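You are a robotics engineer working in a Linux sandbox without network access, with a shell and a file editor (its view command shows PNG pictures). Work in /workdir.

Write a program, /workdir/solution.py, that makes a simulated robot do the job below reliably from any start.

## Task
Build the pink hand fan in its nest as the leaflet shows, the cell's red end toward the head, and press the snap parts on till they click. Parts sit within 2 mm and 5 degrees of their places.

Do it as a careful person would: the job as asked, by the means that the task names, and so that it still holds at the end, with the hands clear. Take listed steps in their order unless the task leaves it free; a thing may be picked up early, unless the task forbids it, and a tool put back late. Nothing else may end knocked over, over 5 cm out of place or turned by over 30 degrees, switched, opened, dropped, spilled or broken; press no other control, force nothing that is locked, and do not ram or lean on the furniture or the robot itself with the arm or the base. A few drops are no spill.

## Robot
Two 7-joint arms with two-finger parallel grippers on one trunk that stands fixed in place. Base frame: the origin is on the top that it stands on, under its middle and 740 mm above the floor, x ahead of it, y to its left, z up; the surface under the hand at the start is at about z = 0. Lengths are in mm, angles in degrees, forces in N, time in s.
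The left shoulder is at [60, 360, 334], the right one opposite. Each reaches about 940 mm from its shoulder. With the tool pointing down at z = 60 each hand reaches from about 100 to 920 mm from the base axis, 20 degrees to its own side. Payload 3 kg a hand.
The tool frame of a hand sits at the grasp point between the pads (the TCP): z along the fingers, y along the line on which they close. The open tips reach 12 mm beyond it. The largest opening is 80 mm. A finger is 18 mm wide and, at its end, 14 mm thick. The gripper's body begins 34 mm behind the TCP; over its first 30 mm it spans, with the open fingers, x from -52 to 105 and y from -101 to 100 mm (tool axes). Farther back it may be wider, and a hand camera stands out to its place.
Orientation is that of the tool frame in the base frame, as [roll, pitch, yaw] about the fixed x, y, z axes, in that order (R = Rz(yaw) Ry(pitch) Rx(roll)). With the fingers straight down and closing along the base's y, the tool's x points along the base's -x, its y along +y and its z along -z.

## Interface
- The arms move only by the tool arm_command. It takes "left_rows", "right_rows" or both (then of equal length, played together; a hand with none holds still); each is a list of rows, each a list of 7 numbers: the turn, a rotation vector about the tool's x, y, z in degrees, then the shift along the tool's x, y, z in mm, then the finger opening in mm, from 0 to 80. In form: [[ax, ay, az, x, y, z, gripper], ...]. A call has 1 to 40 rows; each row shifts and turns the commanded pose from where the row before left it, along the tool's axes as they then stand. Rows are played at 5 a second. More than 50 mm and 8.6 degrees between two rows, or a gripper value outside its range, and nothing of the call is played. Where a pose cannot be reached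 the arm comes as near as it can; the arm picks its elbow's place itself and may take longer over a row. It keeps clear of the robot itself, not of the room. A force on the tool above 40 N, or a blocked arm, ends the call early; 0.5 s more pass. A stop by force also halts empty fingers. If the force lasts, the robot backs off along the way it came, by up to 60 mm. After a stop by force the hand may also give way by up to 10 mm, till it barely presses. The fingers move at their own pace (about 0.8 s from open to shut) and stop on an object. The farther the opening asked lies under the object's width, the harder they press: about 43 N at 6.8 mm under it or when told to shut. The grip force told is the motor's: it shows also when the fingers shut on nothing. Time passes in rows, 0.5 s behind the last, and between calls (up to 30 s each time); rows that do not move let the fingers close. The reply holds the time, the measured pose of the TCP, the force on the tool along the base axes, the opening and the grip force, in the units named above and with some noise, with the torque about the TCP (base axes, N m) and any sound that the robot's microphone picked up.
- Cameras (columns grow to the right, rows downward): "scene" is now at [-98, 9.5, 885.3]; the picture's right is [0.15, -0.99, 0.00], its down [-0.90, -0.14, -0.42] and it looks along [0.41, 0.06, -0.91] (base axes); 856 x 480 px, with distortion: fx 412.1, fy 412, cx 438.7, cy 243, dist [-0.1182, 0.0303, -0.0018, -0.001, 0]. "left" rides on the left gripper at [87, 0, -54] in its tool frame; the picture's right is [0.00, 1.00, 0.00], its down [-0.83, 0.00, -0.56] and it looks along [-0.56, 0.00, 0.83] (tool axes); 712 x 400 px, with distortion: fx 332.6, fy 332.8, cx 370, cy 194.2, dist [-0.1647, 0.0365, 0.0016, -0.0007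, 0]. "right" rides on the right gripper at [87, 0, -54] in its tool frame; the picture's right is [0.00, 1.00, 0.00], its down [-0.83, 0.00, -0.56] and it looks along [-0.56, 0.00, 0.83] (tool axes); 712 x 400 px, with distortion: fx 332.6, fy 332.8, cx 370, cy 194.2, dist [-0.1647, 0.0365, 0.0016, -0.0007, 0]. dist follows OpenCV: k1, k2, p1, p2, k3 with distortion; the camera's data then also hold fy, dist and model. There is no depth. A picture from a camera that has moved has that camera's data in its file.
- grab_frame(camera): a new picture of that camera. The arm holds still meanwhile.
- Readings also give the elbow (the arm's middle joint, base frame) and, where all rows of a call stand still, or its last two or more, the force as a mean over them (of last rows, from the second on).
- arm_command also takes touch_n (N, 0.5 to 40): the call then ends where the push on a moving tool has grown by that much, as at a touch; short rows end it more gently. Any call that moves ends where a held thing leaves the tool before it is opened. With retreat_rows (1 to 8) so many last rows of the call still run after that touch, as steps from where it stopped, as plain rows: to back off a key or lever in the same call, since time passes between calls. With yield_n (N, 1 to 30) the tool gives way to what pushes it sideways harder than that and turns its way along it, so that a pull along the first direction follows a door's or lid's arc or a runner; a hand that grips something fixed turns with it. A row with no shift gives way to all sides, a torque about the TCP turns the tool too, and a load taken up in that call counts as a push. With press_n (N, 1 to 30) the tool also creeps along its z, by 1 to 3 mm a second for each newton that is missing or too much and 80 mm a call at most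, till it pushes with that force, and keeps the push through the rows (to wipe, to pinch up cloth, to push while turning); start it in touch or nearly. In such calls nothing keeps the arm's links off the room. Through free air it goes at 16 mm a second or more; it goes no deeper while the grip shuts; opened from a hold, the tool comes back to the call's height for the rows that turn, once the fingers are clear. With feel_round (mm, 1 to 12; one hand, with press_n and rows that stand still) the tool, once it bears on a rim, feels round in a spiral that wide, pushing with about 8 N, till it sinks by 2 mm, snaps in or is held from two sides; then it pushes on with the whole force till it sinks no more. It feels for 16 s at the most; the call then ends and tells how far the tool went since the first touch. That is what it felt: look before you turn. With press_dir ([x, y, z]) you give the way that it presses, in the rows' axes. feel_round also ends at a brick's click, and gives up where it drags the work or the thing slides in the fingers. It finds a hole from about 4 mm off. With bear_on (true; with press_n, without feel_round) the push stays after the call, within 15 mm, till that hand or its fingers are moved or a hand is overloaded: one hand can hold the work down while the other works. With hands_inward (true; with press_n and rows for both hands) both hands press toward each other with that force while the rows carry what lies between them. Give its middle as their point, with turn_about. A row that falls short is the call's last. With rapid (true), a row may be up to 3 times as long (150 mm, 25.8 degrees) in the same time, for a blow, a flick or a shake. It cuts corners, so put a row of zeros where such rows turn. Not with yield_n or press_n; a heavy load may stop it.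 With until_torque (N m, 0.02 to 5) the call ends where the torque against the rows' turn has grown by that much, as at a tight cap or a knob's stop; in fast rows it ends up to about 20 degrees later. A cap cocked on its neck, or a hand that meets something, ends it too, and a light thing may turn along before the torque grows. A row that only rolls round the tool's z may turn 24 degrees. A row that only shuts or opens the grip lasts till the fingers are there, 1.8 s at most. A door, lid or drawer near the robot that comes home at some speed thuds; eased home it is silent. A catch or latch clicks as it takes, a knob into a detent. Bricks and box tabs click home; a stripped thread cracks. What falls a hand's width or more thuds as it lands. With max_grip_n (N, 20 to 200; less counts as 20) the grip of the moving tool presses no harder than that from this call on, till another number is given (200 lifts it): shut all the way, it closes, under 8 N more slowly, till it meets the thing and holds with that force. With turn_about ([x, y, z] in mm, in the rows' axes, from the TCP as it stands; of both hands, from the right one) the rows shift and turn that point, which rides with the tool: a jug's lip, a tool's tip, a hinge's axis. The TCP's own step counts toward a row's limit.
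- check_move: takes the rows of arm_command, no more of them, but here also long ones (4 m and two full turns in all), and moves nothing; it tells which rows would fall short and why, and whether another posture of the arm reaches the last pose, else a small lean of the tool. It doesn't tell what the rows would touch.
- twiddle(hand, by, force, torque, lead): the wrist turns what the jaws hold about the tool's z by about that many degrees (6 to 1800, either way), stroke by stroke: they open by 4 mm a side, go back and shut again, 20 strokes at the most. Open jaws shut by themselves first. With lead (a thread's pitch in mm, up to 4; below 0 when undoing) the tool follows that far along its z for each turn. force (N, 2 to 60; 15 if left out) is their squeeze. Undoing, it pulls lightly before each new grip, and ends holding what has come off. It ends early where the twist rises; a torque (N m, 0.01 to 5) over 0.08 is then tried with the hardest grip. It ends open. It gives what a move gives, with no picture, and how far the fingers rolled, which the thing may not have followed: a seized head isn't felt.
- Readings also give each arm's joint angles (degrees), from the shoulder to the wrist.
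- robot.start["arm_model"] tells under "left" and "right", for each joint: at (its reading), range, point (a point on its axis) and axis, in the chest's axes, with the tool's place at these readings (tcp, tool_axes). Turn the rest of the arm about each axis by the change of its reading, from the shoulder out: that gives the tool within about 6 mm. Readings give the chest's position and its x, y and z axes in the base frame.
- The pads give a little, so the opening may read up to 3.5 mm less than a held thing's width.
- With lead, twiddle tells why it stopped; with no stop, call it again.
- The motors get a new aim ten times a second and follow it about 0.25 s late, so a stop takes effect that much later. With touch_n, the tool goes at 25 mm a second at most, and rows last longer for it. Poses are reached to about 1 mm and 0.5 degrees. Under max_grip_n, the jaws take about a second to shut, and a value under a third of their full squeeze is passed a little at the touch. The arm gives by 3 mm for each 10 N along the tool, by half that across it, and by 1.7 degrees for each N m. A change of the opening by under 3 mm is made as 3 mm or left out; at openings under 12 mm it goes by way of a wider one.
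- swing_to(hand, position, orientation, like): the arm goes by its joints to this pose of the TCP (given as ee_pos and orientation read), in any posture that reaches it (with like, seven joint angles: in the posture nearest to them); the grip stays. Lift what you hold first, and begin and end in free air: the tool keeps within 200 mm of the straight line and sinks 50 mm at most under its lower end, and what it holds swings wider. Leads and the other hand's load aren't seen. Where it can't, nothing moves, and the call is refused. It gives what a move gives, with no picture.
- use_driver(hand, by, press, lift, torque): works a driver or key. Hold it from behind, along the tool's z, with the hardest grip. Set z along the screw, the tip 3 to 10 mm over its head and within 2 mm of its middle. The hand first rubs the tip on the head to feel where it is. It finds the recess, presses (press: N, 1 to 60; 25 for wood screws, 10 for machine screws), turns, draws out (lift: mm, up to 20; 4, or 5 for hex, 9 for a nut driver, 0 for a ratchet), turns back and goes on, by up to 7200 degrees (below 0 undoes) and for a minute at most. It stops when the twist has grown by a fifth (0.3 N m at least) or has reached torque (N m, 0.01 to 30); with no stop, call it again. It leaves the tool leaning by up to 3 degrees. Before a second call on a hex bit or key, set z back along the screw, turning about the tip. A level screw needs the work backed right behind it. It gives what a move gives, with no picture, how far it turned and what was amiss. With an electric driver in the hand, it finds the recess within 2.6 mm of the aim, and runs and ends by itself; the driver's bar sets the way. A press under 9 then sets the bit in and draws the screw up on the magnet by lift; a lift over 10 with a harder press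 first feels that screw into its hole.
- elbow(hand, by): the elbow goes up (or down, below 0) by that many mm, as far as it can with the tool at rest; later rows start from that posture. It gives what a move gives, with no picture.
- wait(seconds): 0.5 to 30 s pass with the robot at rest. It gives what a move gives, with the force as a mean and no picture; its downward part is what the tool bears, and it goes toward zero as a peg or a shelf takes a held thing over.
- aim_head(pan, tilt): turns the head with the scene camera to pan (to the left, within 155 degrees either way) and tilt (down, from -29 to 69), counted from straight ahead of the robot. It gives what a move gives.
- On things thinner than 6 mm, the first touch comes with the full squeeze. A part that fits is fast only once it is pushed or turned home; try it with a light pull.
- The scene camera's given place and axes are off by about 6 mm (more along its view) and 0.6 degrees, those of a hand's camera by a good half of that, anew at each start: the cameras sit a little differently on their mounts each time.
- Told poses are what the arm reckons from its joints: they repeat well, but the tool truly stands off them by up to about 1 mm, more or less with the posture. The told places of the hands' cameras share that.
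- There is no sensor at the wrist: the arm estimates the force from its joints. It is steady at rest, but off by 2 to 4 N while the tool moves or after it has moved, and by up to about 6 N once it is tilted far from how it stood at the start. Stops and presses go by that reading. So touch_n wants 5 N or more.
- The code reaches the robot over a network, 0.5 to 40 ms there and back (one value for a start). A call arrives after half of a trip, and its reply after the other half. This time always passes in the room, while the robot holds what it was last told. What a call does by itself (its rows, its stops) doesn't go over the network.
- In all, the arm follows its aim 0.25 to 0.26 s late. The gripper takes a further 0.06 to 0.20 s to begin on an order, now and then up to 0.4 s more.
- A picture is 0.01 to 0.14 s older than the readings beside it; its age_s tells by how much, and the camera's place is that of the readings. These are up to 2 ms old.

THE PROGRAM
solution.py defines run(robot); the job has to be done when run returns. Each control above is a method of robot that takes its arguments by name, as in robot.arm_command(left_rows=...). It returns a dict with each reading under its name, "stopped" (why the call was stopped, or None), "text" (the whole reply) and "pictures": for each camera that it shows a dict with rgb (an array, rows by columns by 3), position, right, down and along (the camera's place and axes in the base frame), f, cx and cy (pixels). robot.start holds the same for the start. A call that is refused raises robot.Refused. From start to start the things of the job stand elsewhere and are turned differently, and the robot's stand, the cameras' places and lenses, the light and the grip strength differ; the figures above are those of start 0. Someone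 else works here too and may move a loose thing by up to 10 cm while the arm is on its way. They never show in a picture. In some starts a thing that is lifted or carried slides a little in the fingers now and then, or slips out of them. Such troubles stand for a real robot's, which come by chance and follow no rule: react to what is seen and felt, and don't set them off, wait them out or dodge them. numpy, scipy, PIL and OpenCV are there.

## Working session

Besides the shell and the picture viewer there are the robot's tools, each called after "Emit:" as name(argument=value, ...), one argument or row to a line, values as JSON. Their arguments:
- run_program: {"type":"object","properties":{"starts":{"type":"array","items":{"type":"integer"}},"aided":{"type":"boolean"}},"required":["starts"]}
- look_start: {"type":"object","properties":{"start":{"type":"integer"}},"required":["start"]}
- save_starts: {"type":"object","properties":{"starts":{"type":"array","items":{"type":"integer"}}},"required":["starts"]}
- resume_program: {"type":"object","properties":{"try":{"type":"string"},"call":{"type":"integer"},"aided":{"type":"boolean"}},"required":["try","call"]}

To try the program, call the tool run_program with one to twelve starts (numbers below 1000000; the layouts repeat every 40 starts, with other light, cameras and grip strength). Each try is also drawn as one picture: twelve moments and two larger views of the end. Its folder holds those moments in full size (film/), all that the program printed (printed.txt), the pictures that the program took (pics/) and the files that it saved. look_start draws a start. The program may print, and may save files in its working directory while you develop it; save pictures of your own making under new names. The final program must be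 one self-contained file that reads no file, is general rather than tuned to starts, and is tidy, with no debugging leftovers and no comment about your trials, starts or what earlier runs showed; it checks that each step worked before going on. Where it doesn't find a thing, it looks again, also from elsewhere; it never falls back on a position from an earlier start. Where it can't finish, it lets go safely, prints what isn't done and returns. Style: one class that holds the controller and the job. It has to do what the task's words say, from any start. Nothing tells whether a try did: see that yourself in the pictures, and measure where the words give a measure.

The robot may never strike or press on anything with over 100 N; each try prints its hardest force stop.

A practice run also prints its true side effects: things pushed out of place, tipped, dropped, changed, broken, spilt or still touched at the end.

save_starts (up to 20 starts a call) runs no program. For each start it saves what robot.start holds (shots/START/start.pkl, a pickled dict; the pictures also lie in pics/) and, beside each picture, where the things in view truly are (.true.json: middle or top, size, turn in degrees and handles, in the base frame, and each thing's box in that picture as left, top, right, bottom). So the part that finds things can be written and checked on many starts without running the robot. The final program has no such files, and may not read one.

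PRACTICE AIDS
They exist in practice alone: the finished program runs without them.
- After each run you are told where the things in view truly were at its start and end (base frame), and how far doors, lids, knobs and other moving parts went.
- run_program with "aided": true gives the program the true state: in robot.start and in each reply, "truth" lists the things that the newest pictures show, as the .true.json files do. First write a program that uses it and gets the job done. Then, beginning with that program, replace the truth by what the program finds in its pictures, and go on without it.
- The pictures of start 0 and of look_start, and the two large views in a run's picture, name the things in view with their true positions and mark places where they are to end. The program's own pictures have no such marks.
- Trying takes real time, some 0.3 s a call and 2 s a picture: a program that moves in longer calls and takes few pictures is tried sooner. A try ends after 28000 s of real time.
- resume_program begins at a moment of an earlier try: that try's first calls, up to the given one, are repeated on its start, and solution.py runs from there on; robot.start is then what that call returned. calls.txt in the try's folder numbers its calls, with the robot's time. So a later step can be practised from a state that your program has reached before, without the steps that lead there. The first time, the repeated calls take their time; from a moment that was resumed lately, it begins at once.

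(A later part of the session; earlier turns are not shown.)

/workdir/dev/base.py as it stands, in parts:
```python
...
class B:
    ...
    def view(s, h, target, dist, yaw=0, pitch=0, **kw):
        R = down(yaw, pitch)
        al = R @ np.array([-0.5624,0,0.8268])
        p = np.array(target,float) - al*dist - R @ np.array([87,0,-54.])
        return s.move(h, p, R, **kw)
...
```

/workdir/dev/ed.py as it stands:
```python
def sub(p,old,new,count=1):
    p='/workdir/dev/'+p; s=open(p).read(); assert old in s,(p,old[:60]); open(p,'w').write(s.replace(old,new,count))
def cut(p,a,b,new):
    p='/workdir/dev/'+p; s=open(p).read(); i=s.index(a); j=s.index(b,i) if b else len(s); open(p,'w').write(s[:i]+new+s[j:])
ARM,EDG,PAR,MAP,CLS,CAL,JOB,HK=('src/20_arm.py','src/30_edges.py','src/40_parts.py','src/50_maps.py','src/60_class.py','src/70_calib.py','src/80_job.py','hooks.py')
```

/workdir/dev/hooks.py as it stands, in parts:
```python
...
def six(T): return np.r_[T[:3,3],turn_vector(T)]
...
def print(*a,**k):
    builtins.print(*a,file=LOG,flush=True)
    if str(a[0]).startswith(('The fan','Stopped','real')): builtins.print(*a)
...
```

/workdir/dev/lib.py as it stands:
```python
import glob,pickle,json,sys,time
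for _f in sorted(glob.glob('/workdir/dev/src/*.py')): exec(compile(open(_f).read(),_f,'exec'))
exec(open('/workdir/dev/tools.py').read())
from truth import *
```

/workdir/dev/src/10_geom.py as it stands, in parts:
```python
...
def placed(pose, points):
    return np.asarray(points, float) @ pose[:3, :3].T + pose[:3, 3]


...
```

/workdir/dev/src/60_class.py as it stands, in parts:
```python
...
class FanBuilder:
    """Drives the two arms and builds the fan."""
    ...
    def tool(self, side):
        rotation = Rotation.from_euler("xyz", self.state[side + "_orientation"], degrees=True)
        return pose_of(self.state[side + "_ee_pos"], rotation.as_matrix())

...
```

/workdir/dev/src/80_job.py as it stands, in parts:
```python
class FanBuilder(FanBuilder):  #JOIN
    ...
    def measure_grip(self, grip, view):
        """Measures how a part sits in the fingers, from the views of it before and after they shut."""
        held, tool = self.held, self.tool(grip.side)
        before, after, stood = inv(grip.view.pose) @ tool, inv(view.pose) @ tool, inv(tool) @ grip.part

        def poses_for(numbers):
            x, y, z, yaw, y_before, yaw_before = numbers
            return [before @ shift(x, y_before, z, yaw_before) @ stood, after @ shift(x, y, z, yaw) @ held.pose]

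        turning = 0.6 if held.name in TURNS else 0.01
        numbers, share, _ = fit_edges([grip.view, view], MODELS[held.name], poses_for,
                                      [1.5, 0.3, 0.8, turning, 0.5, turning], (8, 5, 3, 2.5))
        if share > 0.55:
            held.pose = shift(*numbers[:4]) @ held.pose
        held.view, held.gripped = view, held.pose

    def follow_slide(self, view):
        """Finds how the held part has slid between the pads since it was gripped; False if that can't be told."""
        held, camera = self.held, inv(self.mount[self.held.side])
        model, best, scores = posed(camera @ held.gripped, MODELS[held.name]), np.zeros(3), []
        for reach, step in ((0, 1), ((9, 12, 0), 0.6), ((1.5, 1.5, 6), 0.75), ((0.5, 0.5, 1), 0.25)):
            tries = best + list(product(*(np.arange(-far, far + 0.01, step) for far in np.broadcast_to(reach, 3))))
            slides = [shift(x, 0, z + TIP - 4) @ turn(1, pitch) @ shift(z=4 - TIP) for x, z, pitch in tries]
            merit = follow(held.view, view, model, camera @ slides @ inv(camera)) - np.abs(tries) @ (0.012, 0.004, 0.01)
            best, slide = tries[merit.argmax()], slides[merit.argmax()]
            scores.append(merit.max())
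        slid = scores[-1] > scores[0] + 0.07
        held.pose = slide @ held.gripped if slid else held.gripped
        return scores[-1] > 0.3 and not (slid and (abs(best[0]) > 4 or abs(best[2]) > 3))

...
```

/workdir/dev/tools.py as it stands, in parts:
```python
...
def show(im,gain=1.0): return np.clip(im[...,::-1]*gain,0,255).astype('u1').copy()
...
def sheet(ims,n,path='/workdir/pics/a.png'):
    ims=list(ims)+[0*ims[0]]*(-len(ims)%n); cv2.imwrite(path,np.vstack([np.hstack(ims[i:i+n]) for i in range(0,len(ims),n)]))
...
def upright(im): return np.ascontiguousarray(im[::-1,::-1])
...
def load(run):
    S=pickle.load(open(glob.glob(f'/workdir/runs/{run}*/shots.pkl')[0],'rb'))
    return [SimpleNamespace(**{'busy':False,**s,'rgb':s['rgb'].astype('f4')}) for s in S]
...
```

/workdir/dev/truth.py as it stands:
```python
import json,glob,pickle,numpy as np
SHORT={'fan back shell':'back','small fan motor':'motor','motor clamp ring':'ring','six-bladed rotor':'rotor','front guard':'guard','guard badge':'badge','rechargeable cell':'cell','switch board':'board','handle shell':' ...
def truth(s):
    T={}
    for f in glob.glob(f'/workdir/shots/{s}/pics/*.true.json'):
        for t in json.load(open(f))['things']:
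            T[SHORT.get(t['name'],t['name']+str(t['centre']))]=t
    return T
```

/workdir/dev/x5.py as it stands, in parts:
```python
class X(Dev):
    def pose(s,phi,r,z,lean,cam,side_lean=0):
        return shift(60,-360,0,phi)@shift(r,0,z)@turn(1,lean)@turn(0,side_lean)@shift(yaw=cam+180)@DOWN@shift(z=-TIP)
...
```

View /workdir/pics/a.png

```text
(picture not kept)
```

```bash
cd /workdir; for s in 40 44 49 53; do echo "## $s"; grep -B5 -A3 "passed its limit" runs/022_start$s/log.txt | cut -c1-210; done; dev/tl 022 49 "===== cell" 22 200
```

```text
## 40
 insert True ([364.0, 81.0, 24.0], [19.0, 29.0], 143.0, 0)
===== rotor 170 252.0
 grip rotor ('left', 108, 'direct', 40, -69, 0, '', [66, 43, 0, 95, 0, 42, -3]) 0.9
 fit rotor [ 338.27 -265.06    0.  ] 51 tilt 0 0.82 166
 grip rotor ('left', 62, 'direct', 40, -69, 0, '', [66, 43, 0, 94, 0, 42, -3]) 1.0
  STOP 181 arm_command stopped in row 4 (left hand): the force on the tool passed its limit at 40 N (the readings are from after the stop); the commanded pose is now the measured one
 gripped [-0.02  0.01  0.12 -0.1 ] ('TRUE', [0.4, -0.3, 12.8], 0, 1)
 take True 186 24.8 42.9
 slide True [-0.  0. -0.] [0.68 0.68 0.68 0.68] ('TRUE', [0.7, -0.3, 12.8], 0, 1)
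 fan [ 0.04 -0.05  0.09 -0.05] [0.59 0.77 0.33]
 lower 0.9 [[0.0, -0.2, -0.4], [0.0, -0.9, 0.7], [-0.2, -1.0, 3.9]] [-0.1  2.3  0.9] 194
  STOP 201 arm_command stopped in row 1 (left hand): the force on the tool passed its limit at 55 N (the readings are from after the stop); the commanded pose is now the measured one
 press True 0.9/2 0.8/4 0.7/7 0.6/12 0.6/15 0.5/18 -0.2/-1 -0.2/-1 [ 0.31 -0.82]
 insert True ([364.0, 80.0, 37.0], [30.0, 44.0], 90.0, 0)
===== front guard 204 293.6
## 44
 grip motor ('left', 106, 'direct', 39, -120, 0, '', [51, 40, 28, 108, -29, 39, -23]) 0.3
 gripped [-0.02  0.19 -0.01 -0.  ] ('TRUE', [0.2, -0.3, 6.0], 0, -60)
 take True 133 22.7 37.4
 slide True [ 0. -0.  0.] [0.64 0.64 0.64 0.64] ('TRUE', [-0.1, -0.4, 6.7], 0, -60)
 fan [0.09 0.25 0.18 0.01] [-0.41  0.41  0.26]
  STOP 141 arm_command stopped in row 10 (left hand): the force on the tool passed its limit at 40 N (the readings are from after the stop); the commanded pose is now the measured one
 lower -0.8 [[-0.0, 0.6, -0.2], [0.1, -0.1, -0.2], [-0.1, -0.1, 2.2]] [ 0.   0.9 -0.7] 141
 press False -0.9/2 -0.9/5 -1.0/8 -1.0/14 -0.9/0 [ 0.18 -0.36]
 insert True ([313.0, 30.0, 25.0], [13.0, 38.0], 30.0, 0)
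## 49
 grip motor ('right', 33, 'direct', 39, 20, 0, '', [7, 7, 2, 163, -2, 11, -9]) 0.7
 gripped [-0.26  0.01  0.37 -0.  ] ('TRUE', [0.6, -0.2, 5.9], 0, -32)
 take True 101 22.6 41.0
 slide True [0. 0. 0.] [0.73 0.73 0.73 0.73] ('TRUE', [0.8, -0.4, 6.2], 0, -32)
 fan [ 0.09  0.21  0.16 -0.03] [0.29 0.51 0.28]
  STOP 109 arm_command stopped in row 10 (right hand): the force on the tool passed its limit at 40 N (the readings are from after the stop); the commanded pose is now the measured one
 lower -0.8 [[-0.3, -0.4, -0.5], [-0.1, 0.2, 0.1], [0.1, -0.1, 2.2]] [-0.2  0.9  2.4] 109
 press False -0.8/5 -0.9/7 -0.9/9 -0.9/13 -0.9/15 -1.0/4 [ 0.03 -0.25]
 insert True ([413.0, 30.0, 25.0], [13.0, 38.0], 58.0, 0)
## 53
 gripped [ 0.1   0.17 -0.12  0.06] ('TRUE', [-1.0, 0.2, 13.8], 0, 0)
 take True 212 24.0 39.2
 slide True [ 0.  0. -0.] [0.72 0.72 0.72 0.72] ('TRUE', [-0.6, 0.1, 13.5], 0, 0)
 fan [-0.1   0.06 -0.03 -0.05] [0.51 0.78 0.45]
 lower 1.0 [[0.2, 0.0, -0.2], [-0.1, 0.2, 0.3], [0.3, 0.2, 4.0]] [-0.2  0.   1.7] 221
  STOP 230 arm_command stopped in row 1 (right hand): the force on the tool passed its limit at 46 N (the readings are from after the stop); the commanded pose is now the measured one
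 press True 1.0/4 0.9/6 0.9/8 0.8/12 0.7/15 0.7/18 0.8/20 0.4/21 -0.6/2 -0.6/1 [0.59 0.62]
 insert True ([413.0, 30.0, 37.0], [30.0, 44.0], -89.0, 0)
===== front guard 233 313.4
===== cell 280 368.1
 grip cell ('left', 571, 'aside', 33, -1, 10, '', [72, 54, 2, 78, 3, 39, 69]) 2.5
 fit cell [ 290.83 -384.23    0.  ] -1 tilt 0 0.98 107
 grip cell ('left', 544, 'aside', 33, -1, 10, '', [72, 54, 1, 78, 4, 38, 69]) 2.4
 take True 291 16.5 40.9
 handy? cell [ 388. -145.] 45 ('left', 53, np.True_)
 lower 0.2 [[-0.1, -0.5, -0.4], [-0.4, -0.1, 0.2], [-0.6, -0.3, 8.2]] [ 1.  -0.4  1. ] 297
 aside cell True [ 387.27 -145.21   44.78]
 grip cell ('left', 34, 'direct', 33, 45, 0, '', [58, 32, -1, 115, 1, 32, 101]) 0.1
 fit cell [ 390.75 -148.51    0.  ] 45 tilt 0 0.82 90
 grip cell ('left', 29, 'direct', 33, 45, 0, '', [58, 33, -1, 114, 1, 33, 101]) 0.1
 gripped [-0.12  0.1   0.11 -0.03] ('TRUE', [0.5, 1.0, 9.0], 34, 0)
 take True 312 16.3 40.5
 slide True [ 0.  0. -0.] [0.85 0.85 0.85 0.85] ('TRUE', [0.9, 0.6, 8.9], 34, 0)
 fan [0.01 0.04 0.21 0.  ] [ 0.69 -0.27  0.1 ]
 lower 5.3 [[-0.2, 0.4, -0.7], [-0.6, 0.1, 0.0], [-0.0, -0.3, 8.3]] [ 0.  -0.2 -0.4] 320
 press True 5.3/2 5.3/6 4.1/4 3.0/6 1.4/4 1.1/-2 [0.08 0.31]
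 insert True ([287.0, 30.0, 24.0], [12.0, 37.0], -90.0, 34)
===== switch board 328 430.6
 grip switch board ('left', 48, 'direct', 27, -173, 0, '', [75, 34, 0, 114, 0, 33, -97]) 0.2
 fit switch board [ 213.15 -228.87   -0.  ] -173 tilt 0 0.99 66
 grip switch board ('left', 40, 'direct', 27, -173, 0, '', [74, 34, 1, 114, -1, 33, -97]) 0.1
```

```bash
cd /workdir; for n in "back shell" motor "clamp ring" rotor "front guard" badge cell "switch board" "handle shell" "push button"; do echo "## $n"; for s in 40 42 43 44 45 48 49 51 52 53; do awk -v p="===== $n" '$0~p{f=1;next} /=====/{f=0} f&&/^ lower/{l=$2} f&&/^ press/{print l, $0}' runs/022_start$s/log.txt | sed 's/press//' | cut -c1-130; done; done
```

```text
## back shell
0.0   False 0.0/3 0.0/4 0.0/9 0.1/15 0.1/16 -0.1/16 -0.2/21 -0.2/18 [-0.05  0.38]
2.0   False 0.8/-0 0.4/3 0.4/4 0.3/11 0.3/14 0.3/13 0.2/15 0.1/18 0.1/4 [-0.22  0.4 ]
0.1   False 0.0/1 0.0/6 0.0/5 -0.1/13 -0.2/14 -0.1/2 [-0.45  0.01]
0.2   False 0.1/3 0.1/8 0.1/11 0.0/10 -0.1/17 0.0/2 [-0.15 -0.23]
0.8   False 0.6/3 0.6/5 0.6/15 0.6/9 0.5/16 0.5/1 [ 0.07 -0.6 ]
0.7   False 0.4/3 0.4/8 0.3/13 0.6/14 0.5/16 0.4/20 0.4/6 [ 0.36 -0.14]
0.5   False 0.4/3 0.4/9 0.3/13 0.2/8 0.1/18 0.1/4 [-0.25 -0.05]
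0.1   False 0.1/1 0.0/5 0.0/10 -0.1/7 -0.2/15 -0.1/0 [0.32 0.55]
0.2   False 0.2/3 0.2/6 0.1/11 0.1/6 0.0/13 -0.1/20 -0.1/-2 [-0.28 -0.29]
0.2   False 0.2/2 0.2/3 0.3/11 0.3/14 0.3/17 0.4/5 [-0.25  0.15]
## motor
-0.0   False 0.3/4 0.3/6 0.3/9 0.3/14 0.3/16 0.3/5 [0.26 0.58]
-0.4   False -0.5/3 -0.5/5 -0.5/8 -0.6/10 -0.6/15 -0.6/18 -0.6/4 [0.35 0.25]
-0.0   False -0.0/3 -0.1/6 -0.1/8 -0.1/10 -0.1/16 -0.2/18 -0.0/6 [-0.01 -0.13]
-0.8   False -0.9/2 -0.9/5 -1.0/8 -1.0/14 -0.9/0 [ 0.18 -0.36]
0.4   False 0.3/4 0.3/6 0.3/8 0.3/12 0.3/13 0.3/15 0.4/4 [0.12 1.12]
-1.1   False -1.1/5 -1.1/8 -1.1/12 -1.2/14 -1.2/17 -1.1/5 [0.27 0.72]
-0.8   False -0.8/5 -0.9/7 -0.9/9 -0.9/13 -0.9/15 -1.0/4 [ 0.03 -0.25]
-0.9   False -1.0/2 -1.0/6 -1.0/8 -1.0/10 -1.0/16 -0.9/0 [-0.17  0.24]
-0.8   False -0.8/6 -0.8/12 -0.8/14 -0.8/2 [0.04 0.2 ]
-0.7   False -0.7/4 -0.7/6 -0.7/9 -0.7/14 -0.8/16 -0.7/3 [0.86 0.35]
## clamp ring
1.6   True 1.4/3 1.4/6 1.4/8 1.3/13 1.3/15 1.2/18 1.1/20 0.4/24 0.4/4 [-0.83  0.25]
0.9   True 0.8/3 0.8/5 0.8/9 0.7/12 0.7/14 0.8/16 0.7/19 -0.3/20 -0.2/6 [0.09 0.37]
1.7   True 1.6/3 1.5/5 1.5/9 1.4/13 1.4/15 1.3/17 0.2/18 0.2/3 [-0.48  0.14]
1.7   True 1.5/3 1.5/5 1.5/7 1.4/13 0.5/14 0.5/3 [-0.44 -0.44]
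1.3   True 1.3/1 1.3/3 1.2/5 1.2/8 1.2/10 1.1/12 1.1/14 1.1/16 1.1/19 1.0/21 0.9/23 0.1/24 0.1/10 [-0.9  -0.14]
1.4   True 1.3/2 1.3/4 1.3/6 1.2/10 1.1/13 1.1/15 0.1/16 0.1/5 [ 0.12 -0.63]
1.0   True 1.2/3 1.1/6 1.0/8 0.9/13 0.8/15 -0.2/16 -0.2/5 [ 0.1  -0.01]
1.4   True 1.3/2 1.3/5 1.3/7 1.2/12 1.2/15 1.1/17 1.1/20 0.2/22 0.2/5 [ 0.83 -0.01]
1.5   True 1.4/2 1.4/4 1.4/6 1.3/9 1.3/12 1.2/14 0.3/15 0.3/6 [ 0.24 -0.55]
1.5   True 1.4/2 1.4/5 1.3/8 1.3/12 1.2/15 0.2/16 0.2/4 [ 0.1  -0.03]
## rotor
0.9   True 0.9/2 0.8/4 0.7/7 0.6/12 0.6/15 0.5/18 -0.2/-1 -0.2/-1 [ 0.31 -0.82]
1.1   True 1.0/3 1.0/7 0.9/11 0.9/14 0.8/16 0.8/19 0.8/21 0.7/24 -0.1/26 -0.1/6 [ 0.55 -0.41]
0.8   True 0.8/4 1.0/8 0.9/12 0.9/15 0.9/17 0.8/20 0.8/22 -0.5/26 -0.4/6 [ 0.38 -0.82]
1.1   True 0.7/14 -0.4/6 0.4/0 [-0.7   0.11]
0.6   True 0.6/9 0.6/10 0.5/14 0.5/16 0.5/18 0.5/20 0.5/21 0.4/23 0.2/26 -0.4/27 -0.4/12 [0.75 0.81]
0.7   True 0.6/7 0.6/9 0.3/10 0.4/13 0.2/15 0.2/19 0.0/21 -0.7/23 -0.7/7 [ 0.43 -0.27]
0.8   True 0.8/3 0.8/7 0.6/8 0.7/14 0.6/16 0.6/18 0.6/21 0.5/23 -0.5/24 -0.5/6 [0.23 0.82]
0.7   True 0.6/3 0.6/5 0.5/8 0.4/12 0.4/14 0.4/17 0.3/20 -0.6/19 -0.5/4 [ 0.46 -0.36]
1.0   True 0.9/3 0.9/5 0.7/8 0.7/19 0.5/14 0.4/18 0.4/20 -0.6/22 -0.4/4 [-0.68  0.38]
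1.0   True 1.0/4 0.9/6 0.9/8 0.8/12 0.7/15 0.7/18 0.8/20 0.4/21 -0.6/2 -0.6/1 [0.59 0.62]
## front guard
1.1   True 1.1/2 1.0/5 1.0/8 0.9/13 0.8/16 0.7/19 -0.0/20 0.1/-0 [-0.39 -0.03]
1.0   True 1.0/3 0.9/6 0.9/8 0.8/13 0.8/16 0.8/18 -0.4/18 -0.4/7 [-0.17  0.3 ]
1.3   True 1.1/3 1.0/6 1.0/9 1.0/11 0.9/16 0.7/19 -0.0/18 -0.0/4 [-0.28 -0.08]
1.3   True 1.4/1 1.4/4 1.3/6 1.2/12 1.2/15 1.2/17 0.0/18 0.1/4 [ 0.18 -0.18]
1.2   True 1.1/3 1.0/8 1.0/10 0.9/16 0.2/17 0.1/18 -0.5/22 -0.5/2 [-0.16 -0.26]
1.5   True 1.3/4 1.3/6 1.2/8 1.2/12 1.1/14 1.1/16 1.1/18 0.1/17 0.1/6 [ 0.05 -0.55]
0.9   True 0.9/2 0.9/4 0.8/6 0.8/10 0.7/13 0.7/16 0.6/18 -0.4/19 -0.4/4 [ 0.51 -0.13]
1.1   True 1.0/4 1.0/6 0.9/9 0.9/13 0.8/16 0.8/17 0.6/20 -0.4/21 -0.4/3 [0.03 0.16]
1.1   True 1.0/1 0.9/4 0.9/6 1.1/11 1.1/13 1.0/16 1.0/18 -0.3/20 -0.3/5 [0.15 0.63]
1.3   True 1.3/2 1.3/5 1.2/7 1.0/10 0.9/15 0.9/16 0.8/19 -0.1/21 -0.1/5 [ 0.3  -0.48]
## badge
1.4   True 1.0/2 0.9/5 0.9/7 1.0/12 0.9/15 0.9/18 -0.1/19 -0.0/2 [ 0.05 -0.22]
1.4   True 1.4/5 1.4/8 1.3/10 1.2/16 1.2/18 1.2/19 0.9/23 -0.2/22 -0.2/5 [ 0.18 -0.35]
1.3   True 1.2/4 1.2/6 1.2/9 1.1/14 1.0/16 1.0/19 1.0/22 0.9/24 0.1/26 0.2/6 [ 0.07 -0.28]
2.3   True 2.2/2 2.1/5 2.1/8 1.8/12 1.8/16 1.7/18 1.6/21 1.0/22 1.1/4 [0.4 0.4]
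1.5   True 1.5/2 1.4/5 1.4/6 1.4/10 1.3/12 1.3/13 1.3/15 1.3/17 1.2/17 1.2/21 1.1/23 -0.0/24 -0.0/13 [0.05 0.33]
1.5   True 1.5/2 1.4/4 1.4/7 1.3/11 1.2/13 1.4/15 1.3/17 1.2/19 1.0/22 0.3/23 0.3/7 [ 0.54 -0.59]
1.7   True 1.7/2 1.6/5 1.6/8 1.5/13 1.5/15 1.4/18 1.4/20 0.4/21 0.4/5 [-0.38 -0.24]
1.2   True 1.1/2 1.1/4 1.0/10 0.9/12 0.8/15 -0.2/16 -0.1/3 [ 0.34 -0.32]
1.2   True 1.2/1 1.2/4 1.1/9 1.0/11 1.0/14 0.9/17 -0.2/19 -0.1/3 [-0.06  0.32]
0.9   True 0.8/4 0.7/7 0.7/9 0.4/14 0.3/16 0.2/18 -0.5/20 -0.5/4 [ 0.59 -0.33]
## cell
5.5   True 5.5/3 5.4/6 3.8/5 2.3/4 0.9/6 1.0/2 [ 0.17 -0.01]
6.0   True 5.9/2 5.9/6 5.8/8 4.0/5 1.9/3 1.5/6 1.5/0 [ 0.42 -0.21]
5.9   True 5.9/2 5.8/6 5.1/6 3.4/4 1.5/2 1.4/-0 [ 0.28 -0.81]
5.2   True 5.2/3 5.1/6 4.5/5 2.5/3 2.4/6 0.4/4 0.0/1 [-0.53 -0.18]
4.6   True 4.3/1 4.3/2 4.3/6 3.2/5 1.2/4 0.7/1 [ 0.27 -0.01]
6.5   True 6.5/4 6.2/5 5.4/7 5.3/7 5.2/8 1.9/5 0.2/5 0.1/-0 [ 0.16 -0.08]
5.3   True 5.3/2 5.3/6 4.1/4 3.0/6 1.4/4 1.1/-2 [0.08 0.31]
5.1   True 5.0/3 5.0/5 3.1/3 1.6/3 0.6/2 0.5/0 [ 0.16 -0.42]
6.1   True 6.0/2 6.0/5 5.2/5 4.0/6 1.5/3 1.2/0 [ 0.27 -0.02]
6.5   True 6.4/4 6.4/7 5.7/8 5.7/10 3.4/8 1.1/5 1.2/-1 [ 0.36 -0.4 ]
## switch board
0.0   False 0.0/4 0.0/6 0.0/8 0.0/14 -0.1/16 -0.1/19 0.0/6 [0.42 0.62]
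0.2   False 0.2/3 0.2/5 0.2/8 0.2/12 0.2/14 0.2/17 0.2/4 [-0.2   0.48]
0.2   False 0.2/3 0.2/6 0.2/8 0.2/14 0.2/17 0.2/3 [-0.01 -0.69]
0.1   False 0.1/3 0.1/4 0.1/7 0.1/13 0.1/16 0.1/2 [0.19 0.1 ]
0.3   False 0.3/4 0.3/5 0.3/8 0.3/11 0.3/13 0.2/15 0.2/17 0.3/8 [-0.17  0.46]
0.3   False 0.3/7 0.3/10 0.3/12 0.3/18 1.1/2 [-0.21  0.03]
6.9   False 1.4/3 1.4/6 1.3/9 1.3/14 1.3/17 1.4/4 [-1.47  0.01]
0.2   False 0.2/2 0.2/4 0.2/7 0.2/13 0.2/16 0.2/2 [ 0.46 -0.47]
-0.1   False -0.1/3 -0.1/6 -0.1/9 -0.1/14 -0.1/17 -0.1/4 [ 0.51 -0.25]
0.4   False 0.8/3 0.8/6 0.7/8 0.5/12 0.5/15 0.7/4 [-0.73  0.32]
## handle shell
1.3   True 1.2/3 1.1/6 1.0/9 1.0/12 -0.3/17 0.6/-2 [ 0.21 -0.24]
1.3   True 1.2/2 1.1/5 1.1/8 1.0/14 0.9/17 -0.1/19 0.1/1 [-0.11 -0.45]
1.4   True 1.3/2 1.2/5 1.2/7 1.1/12 1.0/15 0.9/17 0.8/20 -0.3/21 -0.2/3 [0.26 0.67]
1.2   True 1.2/3 1.1/5 1.1/8 1.0/13 0.9/16 0.9/19 0.8/21 -0.0/23 0.1/4 [0.74 0.26]
1.1   True 1.0/4 0.9/8 0.8/12 0.7/15 -0.2/18 0.1/-1 [-0.48  0.19]
1.4   True 1.4/4 1.3/7 1.2/13 1.1/15 1.1/18 -0.2/17 -0.1/4 [-0.36  0.24]
1.1   True 1.0/4 0.9/7 0.9/9 0.8/13 0.7/16 -0.3/18 -0.1/2 [-0.23 -0.12]
1.2   True 1.1/2 1.0/5 1.0/8 0.9/10 0.8/16 0.1/16 0.2/4 [0.19 0.92]
1.2   True 1.0/4 0.9/7 0.9/7 0.8/13 0.7/16 -0.2/18 -0.1/1 [-0.2   0.18]
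1.0   True 0.9/4 0.9/6 0.8/9 0.7/15 0.6/17 0.6/20 -0.3/21 -0.2/4 [-0.26 -0.25]
## push button
1.6   True 1.5/3 1.3/8 1.2/11 0.3/14 1.3/-1 [-0.26  0.67]
0.4   True -0.4/1 -0.4/1 [0.32 0.32]
1.7   True 1.6/3 1.5/5 1.4/8 1.2/12 0.4/13 0.6/4 [-0.29  0.24]
1.4   True 1.3/2 1.0/6 -0.2/8 0.4/1 [ 0.17 -0.46]
0.8   True 0.1/7 0.1/5 [-0.2   1.04]
0.8   True 0.8/5 0.6/8 -0.4/8 -0.3/5 [ 0.26 -0.12]
0.6   True 0.2/2 0.2/1 [ 0.21 -0.51]
1.5   True 1.4/3 1.3/5 1.3/8 1.3/10 0.1/14 0.3/3 [0.24 0.06]
1.8   True 1.7/1 1.6/4 0.6/6 0.6/2 [0.37 0.64]
1.4   True 1.3/2 1.2/4 1.1/6 -0.0/9 0.1/2 [-0.34  0.21]
```

```bash
cd /workdir; dev/tl 022 49 "===== switch" 24 200; grep -h "^ slide" runs/022_*/log.txt runs/018_*/log.txt runs/021_*/log.txt | grep -v "\[ *-\?0\. *-\?0\. *-\?0\. *\]" | cut -c1-150; cd dev; python - <<'E'
from lib import *
S=load('022_start49'); V=[v for v in S if 'switch board' in v.tag and v.tag.split()[0] in('gripped','over')]
print([v.tag for v in V])
ims=[cv2.resize(upright(show(v.rgb))[0:240,220:460],None,fx=2.5,fy=2.5,interpolation=cv2.INTER_CUBIC) for v in V[:2]]
sheet(ims,2)
E
```

```text
===== switch board 328 430.6
 grip switch board ('left', 48, 'direct', 27, -173, 0, '', [75, 34, 0, 114, 0, 33, -97]) 0.2
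 fit switch board [ 213.15 -228.87   -0.  ] -173 tilt 0 0.99 66
 grip switch board ('left', 40, 'direct', 27, -173, 0, '', [74, 34, 1, 114, -1, 33, -97]) 0.1
 gripped [ 1.19  0.07 -2.    0.17] ('TRUE', [4.2, -0.5, 4.5], 0, 0)
 take True 341 11.0 40.9
 slide True [ 0.64  1.2  -0.25] [0.35 0.69 0.7  0.7 ] ('TRUE', [4.2, -0.1, 6.1], 0, 0)
 fan [ 0.3   0.22  0.12 -0.  ] [-0.05 -0.59 -0.2 ]
 lower 7.2 [[-0.5, -0.3, -0.0], [-0.3, -0.1, 0.2], [0.5, -0.1, 10.2]] [-0.6 -2.   0.1] 349
 slide True [0.1  1.45 0.  ] [0.36 0.68 0.68 0.69] ('TRUE', [3.9, 0.0, 5.8], 0, 0)
 fan [ 0.11 -0.13 -0.07 -0.01] [-0.2  -0.62 -0.23]
 lower 7.0 [[-0.1, -0.5, 0.1], [-0.4, 0.4, -0.5], [-0.2, 0.1, 10.0]] [ 0.1 -1.   1.1] 358
 slide True [0.1  1.45 0.  ] [0.34 0.68 0.68 0.69] ('TRUE', [3.9, 0.4, 6.7], 1, 1)
 fan [ 0.11  0.1   0.16 -0.04] [-0.12 -0.71 -0.24]
 lower 6.9 [[0.3, -0.4, 0.2], [0.2, 0.0, -0.3], [0.1, 0.1, 9.9]] [ 0.4 -1.9 -0.1] 367
  STOP 368 arm_command stopped in row 3 (left hand): it sank and bears again, or is held from two sides; the commanded pose is now the measured one
  FEEL stopped in row 3 (left hand): it sank and bears again, or is held from two sides; the commanded pose is now the measured one
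 press False 1.4/3 1.4/6 1.3/9 1.3/14 1.3/17 1.4/4 [-1.47  0.01]
 insert True ([342.0, 30.0, 34.0], [24.0, 44.0], -90.0, 0)
===== handle shell 376 490.4
 grip handle shell ('right', 210, 'direct', 49, 147, 0, '', [61, 56, 19, 74, -20, 53, -63]) 0.1
 fit handle shell [260.56 352.03   0.01] -34 tilt 0 0.73 66
 grip handle shell ('right', 208, 'direct', 49, 146, 0, '', [59, 56, 21, 75, -22, 52, -61]) 0.1
 gripped [ 0.14  0.   -0.56 -0.09] ('TRUE', [-0.3, 0.1, 7.8], 0, 0)
 slide True [ 0.64  1.2  -0.25] [0.35 0.69 0.7  0.7 ] ('TRUE', [4.2, -0.1, 6.1], 0, 0)
 slide True [0.1  1.45 0.  ] [0.36 0.68 0.68 0.69] ('TRUE', [3.9, 0.0, 5.8], 0, 0)
 slide True [0.1  1.45 0.  ] [0.34 0.68 0.68 0.69] ('TRUE', [3.9, 0.4, 6.7], 1, 1)
 slide True [-0.25  4.8   0.  ] [0.05 0.51 0.51 0.52] ('TRUE', [-0.4, -0.0, 12.3], 0, 0)
 slide True [-0.04  4.8   0.25] [0.07 0.73 0.73 0.74] ('TRUE', [-0.0, -0.5, 12.1], 0, 0)
 slide True [-0.89  1.45  0.25] [0.63 0.72 0.72 0.72] ('TRUE', [0.0, 0.2, 10.1], 0, -56)
 slide True [-0.07  1.1   0.5 ] [0.74 0.84 0.84 0.85] ('TRUE', [0.4, 0.5, 9.9], 7, 0)
 slide True [-0.    3.85 -0.  ] [0.17 0.53 0.53 0.54] ('TRUE', [0.2, -0.1, 17.4], 0, -79)
 slide True [-0.43  4.8  -0.5 ] [0.12 0.67 0.7  0.73] ('TRUE', [0.3, 0.6, 12.3], 0, 0)
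 slide True [-0.   0.6  0. ] [0.52 0.66 0.66 0.66] ('TRUE', [-0.2, 0.8, 7.4], 0, 83)
 slide True [-0.    0.35  0.  ] [0.7  0.76 0.78 0.78] ('TRUE', [3.2, 0.0, 5.1], 0, 0)
 slide False [-0.42  1.42  4.  ] [0.34 0.41 0.53 0.55] ('TRUE', [-6.3, 0.3, 5.8], 5, 0)
 slide False [-0.92  1.42  4.  ] [0.34 0.41 0.55 0.56] ('TRUE', [-6.3, 0.3, 5.9], 5, 0)
 slide False [-0.39  1.42  3.75] [0.33 0.41 0.55 0.57] ('TRUE', [-6.3, 0.3, 5.9], 5, 0)
 slide True [-0.11  4.2   0.75] [0.19 0.49 0.5  0.5 ] ('TRUE', [-0.4, -0.2, 17.1], 0, -57)
['gripped switch board', 'over switch board', 'over switch board', 'over switch board']
```

View /workdir/pics/a.png

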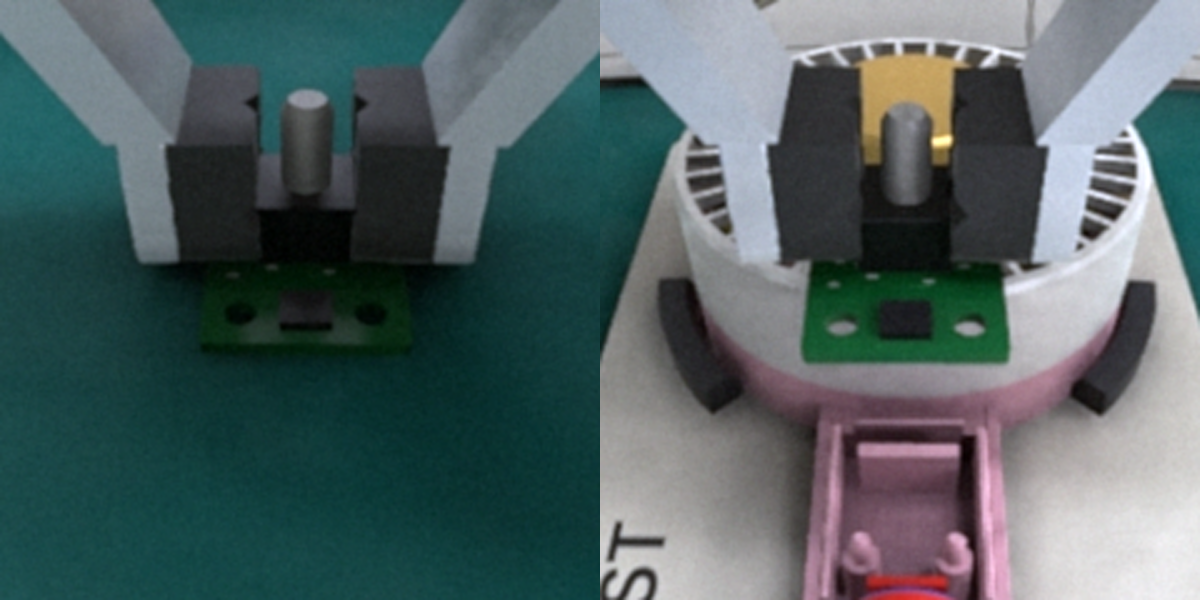

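```bash
cd /workdir; for n in "back shell" motor "clamp ring" rotor "front guard" badge cell "switch board" "handle shell" "push button"; do echo "## $n"; for f in runs/022_start*/log.txt runs/021*/log.txt; do awk -v p="===== $n" '$0~p{f=1;next} /=====/{f=0} f&&/^ gripped/{g=$0} f&&/^ press/{n=NF; for(i=1;i<=NF;i++) if($i~/\//) last=$i; print g, "end",last}' $f | sed "s/gripped//; s/('TRUE',//" | cut -c1-100; done; done
```

```text
## back shell
  [ 0.58  0.11 -0.48 -0.07]  [-6.1, 0.3, 3.3], 0, 0) end -0.2/18
  [ 0.77  0.09 -0.65  0.17]  [-6.6, -0.5, 3.6], 0, 0) end 0.1/4
  [ 0.97  0.17 -0.64  0.  ]  [-6.1, -0.1, 4.1], 0, 0) end -0.1/2
  [ 0.32 -0.09 -0.28  0.1 ]  [-5.8, 0.3, 3.4], 0, 0) end 0.0/2
  [ 0.59 -0.11 -0.59 -0.03]  [-6.1, 0.7, 4.4], 0, 1) end 0.5/1
  [ 0.47  0.02 -0.39  0.01]  [-4.4, 0.0, 3.7], 0, 0) end 0.4/6
  [ 0.74  0.08 -0.56  0.02]  [-5.2, 0.8, 3.9], 0, 0) end 0.1/4
  [ 0.26  0.05 -0.4   0.04]  [-5.5, -0.3, 3.9], 0, 0) end -0.1/0
  [ 0.76  0.09 -0.66 -0.06]  [-5.9, 0.1, 3.7], 0, 0) end -0.1/-2
  [ 0.29  0.06 -0.28  0.08]  [-5.9, 0.2, 4.1], 0, 0) end 0.4/5
## motor
  [ 0.4  -0.03 -0.53 -0.  ]  [0.7, 0.0, 5.9], 1, -39) end 0.3/5
  [ 0.13  0.07 -0.15 -0.  ]  [0.4, 0.4, 6.2], 1, 6) end -0.6/4
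  [ 0.21  0.07 -0.25 -0.  ]  [-0.3, 0.4, 5.8], 0, 74) end -0.0/6
  [-0.02  0.19 -0.01 -0.  ]  [0.2, -0.3, 6.0], 0, -60) end -0.9/0
  [ 0.25  0.02 -0.25 -0.  ]  [1.0, 0.2, 5.4], 0, 29) end 0.4/4
  [-0.19 -0.02  0.29 -0.  ]  [-0.4, 0.8, 5.9], 0, 15) end -1.1/5
  [-0.26  0.01  0.37 -0.  ]  [0.6, -0.2, 5.9], 0, -32) end -1.0/4
  [-0.54  0.02  0.73 -0.  ]  [-0.2, -0.1, 5.9], 0, -72) end -0.9/0
  [-0.18  0.16  0.25  0.  ]  [-0.1, -0.0, 5.3], 0, 43) end -0.8/2
  [-0.2  -0.    0.25 -0.  ]  [0.1, -0.9, 6.3], 1, -13) end -0.7/3
## clamp ring
  [ 0.18  0.07 -0.16 -0.  ]  [-0.0, 0.2, 9.0], 0, 53) end 0.4/4
  [-0.42  0.15  0.53  0.  ]  [-0.1, 0.2, 8.8], 0, -59) end -0.2/6
  [ 0.07  0.09 -0.07 -0.  ]  [0.0, -0.0, 8.7], 0, -76) end 0.2/3
  [-0.01  0.23  0.03 -0.  ]  [-0.4, -0.6, 8.7], 0, 10) end 0.5/3
  [ 0.29 -0.03 -0.25  0.  ]  [1.0, 0.4, 9.3], 0, 37) end 0.1/10
  [ 0.02  0.01 -0.15  0.  ]  [-0.4, -0.2, 9.1], 0, 22) end 0.1/5
  [-0.04 -0.01  0.01 -0.  ]  [0.2, 0.1, 9.1], 0, 43) end -0.2/5
  [-0.21  0.08  0.27 -0.  ]  [-0.2, -0.3, 8.7], 0, -50) end 0.2/5
  [ 0.03  0.15 -0.17 -0.  ]  [0.4, 0.1, 8.7], 0, 53) end 0.3/6
  [ 0.06  0.09 -0.11 -0.  ]  [0.6, 0.0, 8.6], 0, -84) end 0.2/4
## rotor
  [-0.02  0.01  0.12 -0.1 ]  [0.4, -0.3, 12.8], 0, 1) end -0.2/-1
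  [-0.1   0.11  0.12  0.  ]  [-0.0, -0.1, 13.2], 0, -40) end -0.1/6
  [-0.07  0.08  0.13 -0.1 ]  [0.1, 0.0, 13.6], 0, 61) end -0.4/6
  [-0.11  0.2   0.19 -0.05]  [0.3, 0.1, 13.2], 0, -58) end 0.4/0
  [-0.21 -0.06  0.25 -0.32]  [1.4, -0.7, 13.1], 0, -79) end -0.4/12
  [-0.05 -0.19  0.19  0.06]  [0.6, 0.5, 13.4], 0, 1) end -0.7/7
  [ 0.19  0.02 -0.16  0.18]  [0.3, 0.4, 13.6], 0, 40) end -0.5/6
  [ 0.05 -0.16 -0.03 -0.02]  [-0.1, -0.3, 13.9], 0, -19) end -0.5/4
  [ 0.05  0.05 -0.03 -0.12]  [0.2, -0.6, 13.5], 0, 81) end -0.4/4
  [ 0.1   0.17 -0.12  0.06]  [-1.0, 0.2, 13.8], 0, 0) end -0.6/1
## front guard
  [ 0.02  0.03 -0.07 -0.  ]  [0.4, 0.7, 21.2], 0, -55) end 0.1/-0
  [-0.04  0.03 -0.12  0.  ]  [0.6, -0.2, 21.7], 0, 18) end -0.4/7
  [-0.03  0.17  0.04 -0.  ]  [0.2, 0.0, 21.1], 0, -10) end -0.0/4
  [-0.12  0.09  0.12  0.  ]  [0.4, 0.4, 20.7], 0, -27) end 0.1/4
  [-0.16 -0.08  0.3  -0.  ]  [-0.6, 0.3, 21.4], 0, 85) end -0.5/2
  [ 0.13 -0.01 -0.05  0.  ]  [-1.0, -0.6, 21.7], 0, -25) end 0.1/6
  [ 0.04  0.13  0.07 -0.  ]  [0.8, -0.1, 21.1], 0, 14) end -0.4/4
  [0.14 0.19 0.14 0.  ]  [0.3, 0.5, 21.2], 0, 43) end -0.4/3
  [ 0.02  0.29 -0.12  0.  ]  [0.1, -0.1, 21.3], 0, -67) end -0.3/5
  [-0.07  0.09 -0.15 -0.  ]  [-0.7, -0.4, 21.4], 0, -74) end -0.1/5
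## badge
  [ 0.07 -0.05 -0.2   0.  ]  [-0.2, 0.3, 9.1], 0, -76) end -0.0/2
  [ 0.09  0.09 -0.15 -0.  ]  [-0.2, 0.5, 8.8], 0, 8) end -0.2/5
  [-0.14  0.07  0.14 -0.  ]  [-0.4, 0.5, 9.5], 0, 81) end 0.2/6
  [ 0.18  0.18 -0.41  0.  ]  [0.7, 0.1, 9.0], 0, -82) end 1.1/4
  [ 0.12 -0.06 -0.21  0.  ]  [-0.9, 0.6, 9.3], 0, -56) end -0.0/13
  [ 0.1   0.16 -0.25 -0.  ]  [-0.1, -0.6, 9.8], 0, 49) end 0.3/7
  [ 0.21  0.03 -0.28  0.  ]  [-0.3, 0.8, 9.4], 0, 39) end 0.4/5
  [-0.16  0.04  0.17  0.  ]  [-0.3, 0.2, 9.3], 0, -70) end -0.1/3
  [ 0.25 -0.   -0.37 -0.  ]  [0.5, -0.0, 9.3], 0, 56) end -0.1/3
  [-0.25  0.12  0.4   0.  ]  [0.5, 0.2, 9.5], 0, 52) end -0.5/4
## cell
  [ 0.09  0.07 -0.16 -0.13]  [0.0, 0.1, 9.8], 150, 0) end 1.0/2
  [-0.4   0.08  0.29  0.61]  [-0.2, -0.2, 10.3], 38, 0) end 1.5/0
  [-0.23  0.09  0.24 -0.01]  [-0.0, 0.6, 10.2], 34, 0) end 1.4/-0
  [-0.21 -0.02  0.18  0.03]  [0.2, -0.0, 10.4], 34, 0) end 0.0/1
  [-0.29  0.02 -0.03 -0.01]  [-0.5, 0.4, 9.9], 34, 0) end 0.7/1
  [-0.31  0.11  0.03 -0.32]  [-0.6, -0.3, 9.3], 9, 0) end 0.1/-0
  [-0.12  0.1   0.11 -0.03]  [0.5, 1.0, 9.0], 34, 0) end 1.1/-2
  [-0.03  0.07 -0.12  0.07]  [0.6, -0.1, 9.3], 176, 0) end 0.5/0
  [-0.08  0.1  -0.18  0.08]  [0.1, -0.4, 9.5], 81, 0) end 1.2/0
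  [ 0.04  0.06 -0.04  0.03]  [0.1, -0.1, 10.3], 54, 0) end 1.2/-1
## switch board
  [ 0.06  0.05 -0.05  0.15]  [4.3, -0.1, 5.1], 0, 0) end 0.0/6
  [ 0.29  0.23 -0.48 -0.51]  [3.6, -0.1, 5.7], 0, 0) end 0.2/4
  [ 0.4   0.09 -0.58  0.21]  [3.5, 0.9, 5.6], 0, 0) end 0.2/3
  [ 0.17 -0.04 -0.21  0.  ]  [-3.8, -0.3, 5.6], 0, 0) end 0.1/2
  [ 0.41  0.02 -0.7  -0.17]  [4.2, 0.2, 5.2], 0, 0) end 0.3/8
  [ 0.34  0.03 -0.48 -0.31]  [4.4, 0.4, 5.7], 0, 0) end 1.1/2
  [ 1.19  0.07 -2.    0.17]  [4.2, -0.5, 4.5], 0, 0) end 1.4/4
  [ 0.33  0.06 -0.52 -0.05]  [4.4, 0.0, 5.1], 0, 0) end 0.2/2
  [ 0.26  0.05 -0.4  -0.01]  [4.8, -0.3, 5.9], 0, 0) end -0.1/4
  [ 0.46  0.02 -0.59 -0.08]  [4.5, 0.7, 5.9], 0, 1) end 0.7/4
## handle shell
  [ 0.41 -0.03 -0.45 -0.01]  [-0.3, 0.5, 7.2], 0, 0) end 0.6/-2
  [ 0.31  0.14 -0.34 -0.  ]  [-0.0, 0.6, 7.4], 0, 0) end 0.1/1
  [ 0.3   0.12 -0.22  0.01]  [-0.3, 0.0, 8.0], 0, 0) end -0.2/3
  [ 0.1  -0.03 -0.1  -0.07]  [-0.3, 0.1, 7.0], 0, 0) end 0.1/4
  [-0.11 -0.1  -0.03 -0.14]  [0.1, -0.0, 7.6], 0, 0) end 0.1/-1
  [ 0.08  0.07 -0.03  0.01]  [0.8, -0.5, 7.4], 0, 1) end -0.1/4
  [ 0.14  0.   -0.56 -0.09]  [-0.3, 0.1, 7.8], 0, 0) end -0.1/2
  [-0.3   0.12  0.1  -0.02]  [-0.4, 0.0, 6.8], 0, 0) end 0.2/4
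  [ 0.23  0.03 -0.23  0.05]  [-0.1, -0.6, 7.5], 0, 0) end -0.1/1
  [ 0.13  0.11 -0.28  0.  ]  [-0.2, -0.5, 7.3], 0, 0) end -0.2/4
## push button
  [ 0.64 -0.02 -0.91  0.  ]  [0.4, -0.4, 9.7], 1, 4) end 1.3/-1
  [ 0.04  0.05  0.04 -0.  ]  [-0.4, -0.2, 9.0], 0, -26) end -0.4/1
  [ 0.62  0.13 -0.8   0.  ]  [-0.3, -0.1, 9.6], 0, 75) end 0.6/4
  [ 0.63 -0.01 -0.85 -0.  ]  [0.0, 0.2, 9.2], 3, -63) end 0.4/1
  [ 0.09 -0.   -0.09  0.  ]  [-0.5, 0.4, 9.6], 0, -5) end 0.1/5
  [ 0.05 -0.07 -0.02  0.  ]  [0.4, 0.4, 8.7], 0, 69) end -0.3/5
  [ 0.43  0.04 -0.58 -0.  ]  [0.2, 0.7, 9.6], 0, -85) end 0.2/1
  [ 0.04  0.09 -0.02  0.  ]  [-0.1, 0.7, 9.2], 0, -68) end 0.3/3
  [ 0.45  0.11 -0.61  0.  ]  [-0.6, -0.0, 9.2], 0, 79) end 0.6/2
  [ 0.46  0.05 -0.61  0.  ]  [-1.3, -0.5, 8.8], 0, 63) end 0.1/2
```

```bash
cd /workdir/dev; python - <<'E'
from ed import *
sub(JOB,"[1.5, 0.3, 0.8, turning, 0.5, turning]","[1.5, 0.3, 0.08, turning, 0.5, turning]")
sub(JOB,"(0.012, 0.004, 0.01)","(0.04, 0.004, 0.01)")
E
cat > t_grip.py <<'E'
from lib import *
out={}
for run in sys.argv[1:]:
    S=load(run); d=pickle.load(open('/workdir/shots/0/start.pkl','rb')); b=FanBuilder(SimpleNamespace(start=d))
    for i,v in enumerate(S):
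        if v.tag.startswith('gripped'):
            side=v.camera; b.tool=lambda s,T=v.tool:T; b.mount[side]=v.mount
            b.held=SimpleNamespace(**v.held); was=b.held.pose; n=b.held.name
            b.measure_grip(SimpleNamespace(side=side,view=S[i-1],part=v.tool@was),v); o=six(b.held.pose@inv(was))[[0,1,2,5]]
            out.setdefault(n,[]).append(o)
        elif v.tag.startswith('over') and b.held and v.held:
            r=b.follow_slide(v); sl=six(b.held.pose@inv(b.held.gripped))[[0,2,4]]
            if np.abs(sl).max()>0.01 or not r:
                t0,t1=b.held.view.truth.get(n),v.truth.get(n)
                print(run,n,r,sl,t0 and t1 and (placed(inv(v.tool),t1['centre'])-placed(inv(b.held.view.tool),t0['centre']))[[0,2]],t1 and t1['tilt'],flush=True)
for n,o in out.items(): o=np.array(o); print(n,len(o),'mean',o.mean(0),'sd',o.std(0),'max',np.abs(o).max(0))
E
python t_grip.py 022_start40 022_start42 022_start43 022_start44 022_start45 022_start48 022_start49 022_start51 022_start52 022_start53 018_start14 018_start17 018_start25 018_start35 018_start7 018_start37
```

```text
022_start49 rotor False [ 0. -0.  0.] [-0.73  2.6 ] 0
022_start49 rotor False [ 0. -0.  0.] [-0.73  2.7 ] 0
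022_start49 rotor False [ 0. -0.  0.] [-0.7  2.7] 0
022_start49 switch board True [ 0.04  1.55 -0.25] [0.03 1.59] 0
022_start49 switch board True [-0.    1.55 -0.  ] [-0.33  1.27] 0
022_start49 switch board True [-0.    1.55 -0.  ] [-0.26  2.19] 1
022_start49 handle shell True [-0.    4.55  0.  ] [-0.03  4.5 ] 0
022_start51 handle shell True [-0.04  4.8   0.25] [0.36 5.3 ] 0
018_start25 rotor True [-0.    3.85 -0.  ] [0.04 3.8 ] 0
018_start25 handle shell True [-0.25  4.8  -0.  ] [0.17 5.3 ] 0
018_start35 motor True [-0.   0.6  0. ] [1.31 1.2 ] 0
018_start35 switch board True [ 0.04  0.35 -0.25] [-0.65 -0.4 ] 0
018_start37 back shell False [-0.46  0.81  3.25] [-0.17  1.89] 5
018_start37 back shell False [-0.46  0.81  3.25] [-0.17  1.99] 5
018_start37 back shell False [-0.46  0.81  3.25] [-0.17  1.99] 5
018_start37 rotor True [-0.    3.95  0.  ] [-0.42  4.4 ] 0
back shell 17 mean [ 0.13  0.05 -0.21 -0.01] sd [0.18 0.08 0.07 0.1 ] max [0.48 0.14 0.34 0.16]
motor 17 mean [ 0.01  0.06  0.01 -0.  ] sd [0.06 0.08 0.12 0.  ] max [0.14 0.25 0.24 0.  ]
clamp ring 16 mean [ 0.03  0.07 -0.03 -0.  ] sd [0.07 0.08 0.11 0.  ] max [0.15 0.23 0.28 0.  ]
rotor 17 mean [ 0.02  0.02 -0.01 -0.  ] sd [0.07 0.1  0.08 0.17] max [0.14 0.2  0.19 0.42]
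front guard 16 mean [0.01 0.1  0.   0.  ] sd [0.13 0.09 0.1  0.  ] max [0.27 0.29 0.24 0.  ]
badge 16 mean [ 0.02  0.01 -0.09 -0.  ] sd [0.09 0.12 0.16 0.  ] max [0.22 0.27 0.3  0.  ]
cell 17 mean [-0.22  0.07  0.02  0.02] sd [0.21 0.05 0.06 0.2 ] max [0.71 0.12 0.11 0.58]
switch board 15 mean [-0.    0.05 -0.07  0.05] sd [0.06 0.07 0.03 0.18] max [0.12 0.18 0.13 0.49]
handle shell 17 mean [ 0.09  0.05 -0.15 -0.  ] sd [0.15 0.09 0.1  0.07] max [0.31 0.25 0.32 0.18]
push button 15 mean [ 0.05  0.02 -0.1  -0.  ] sd [0.06 0.09 0.07 0.  ] max [0.14 0.16 0.18 0.  ]
```

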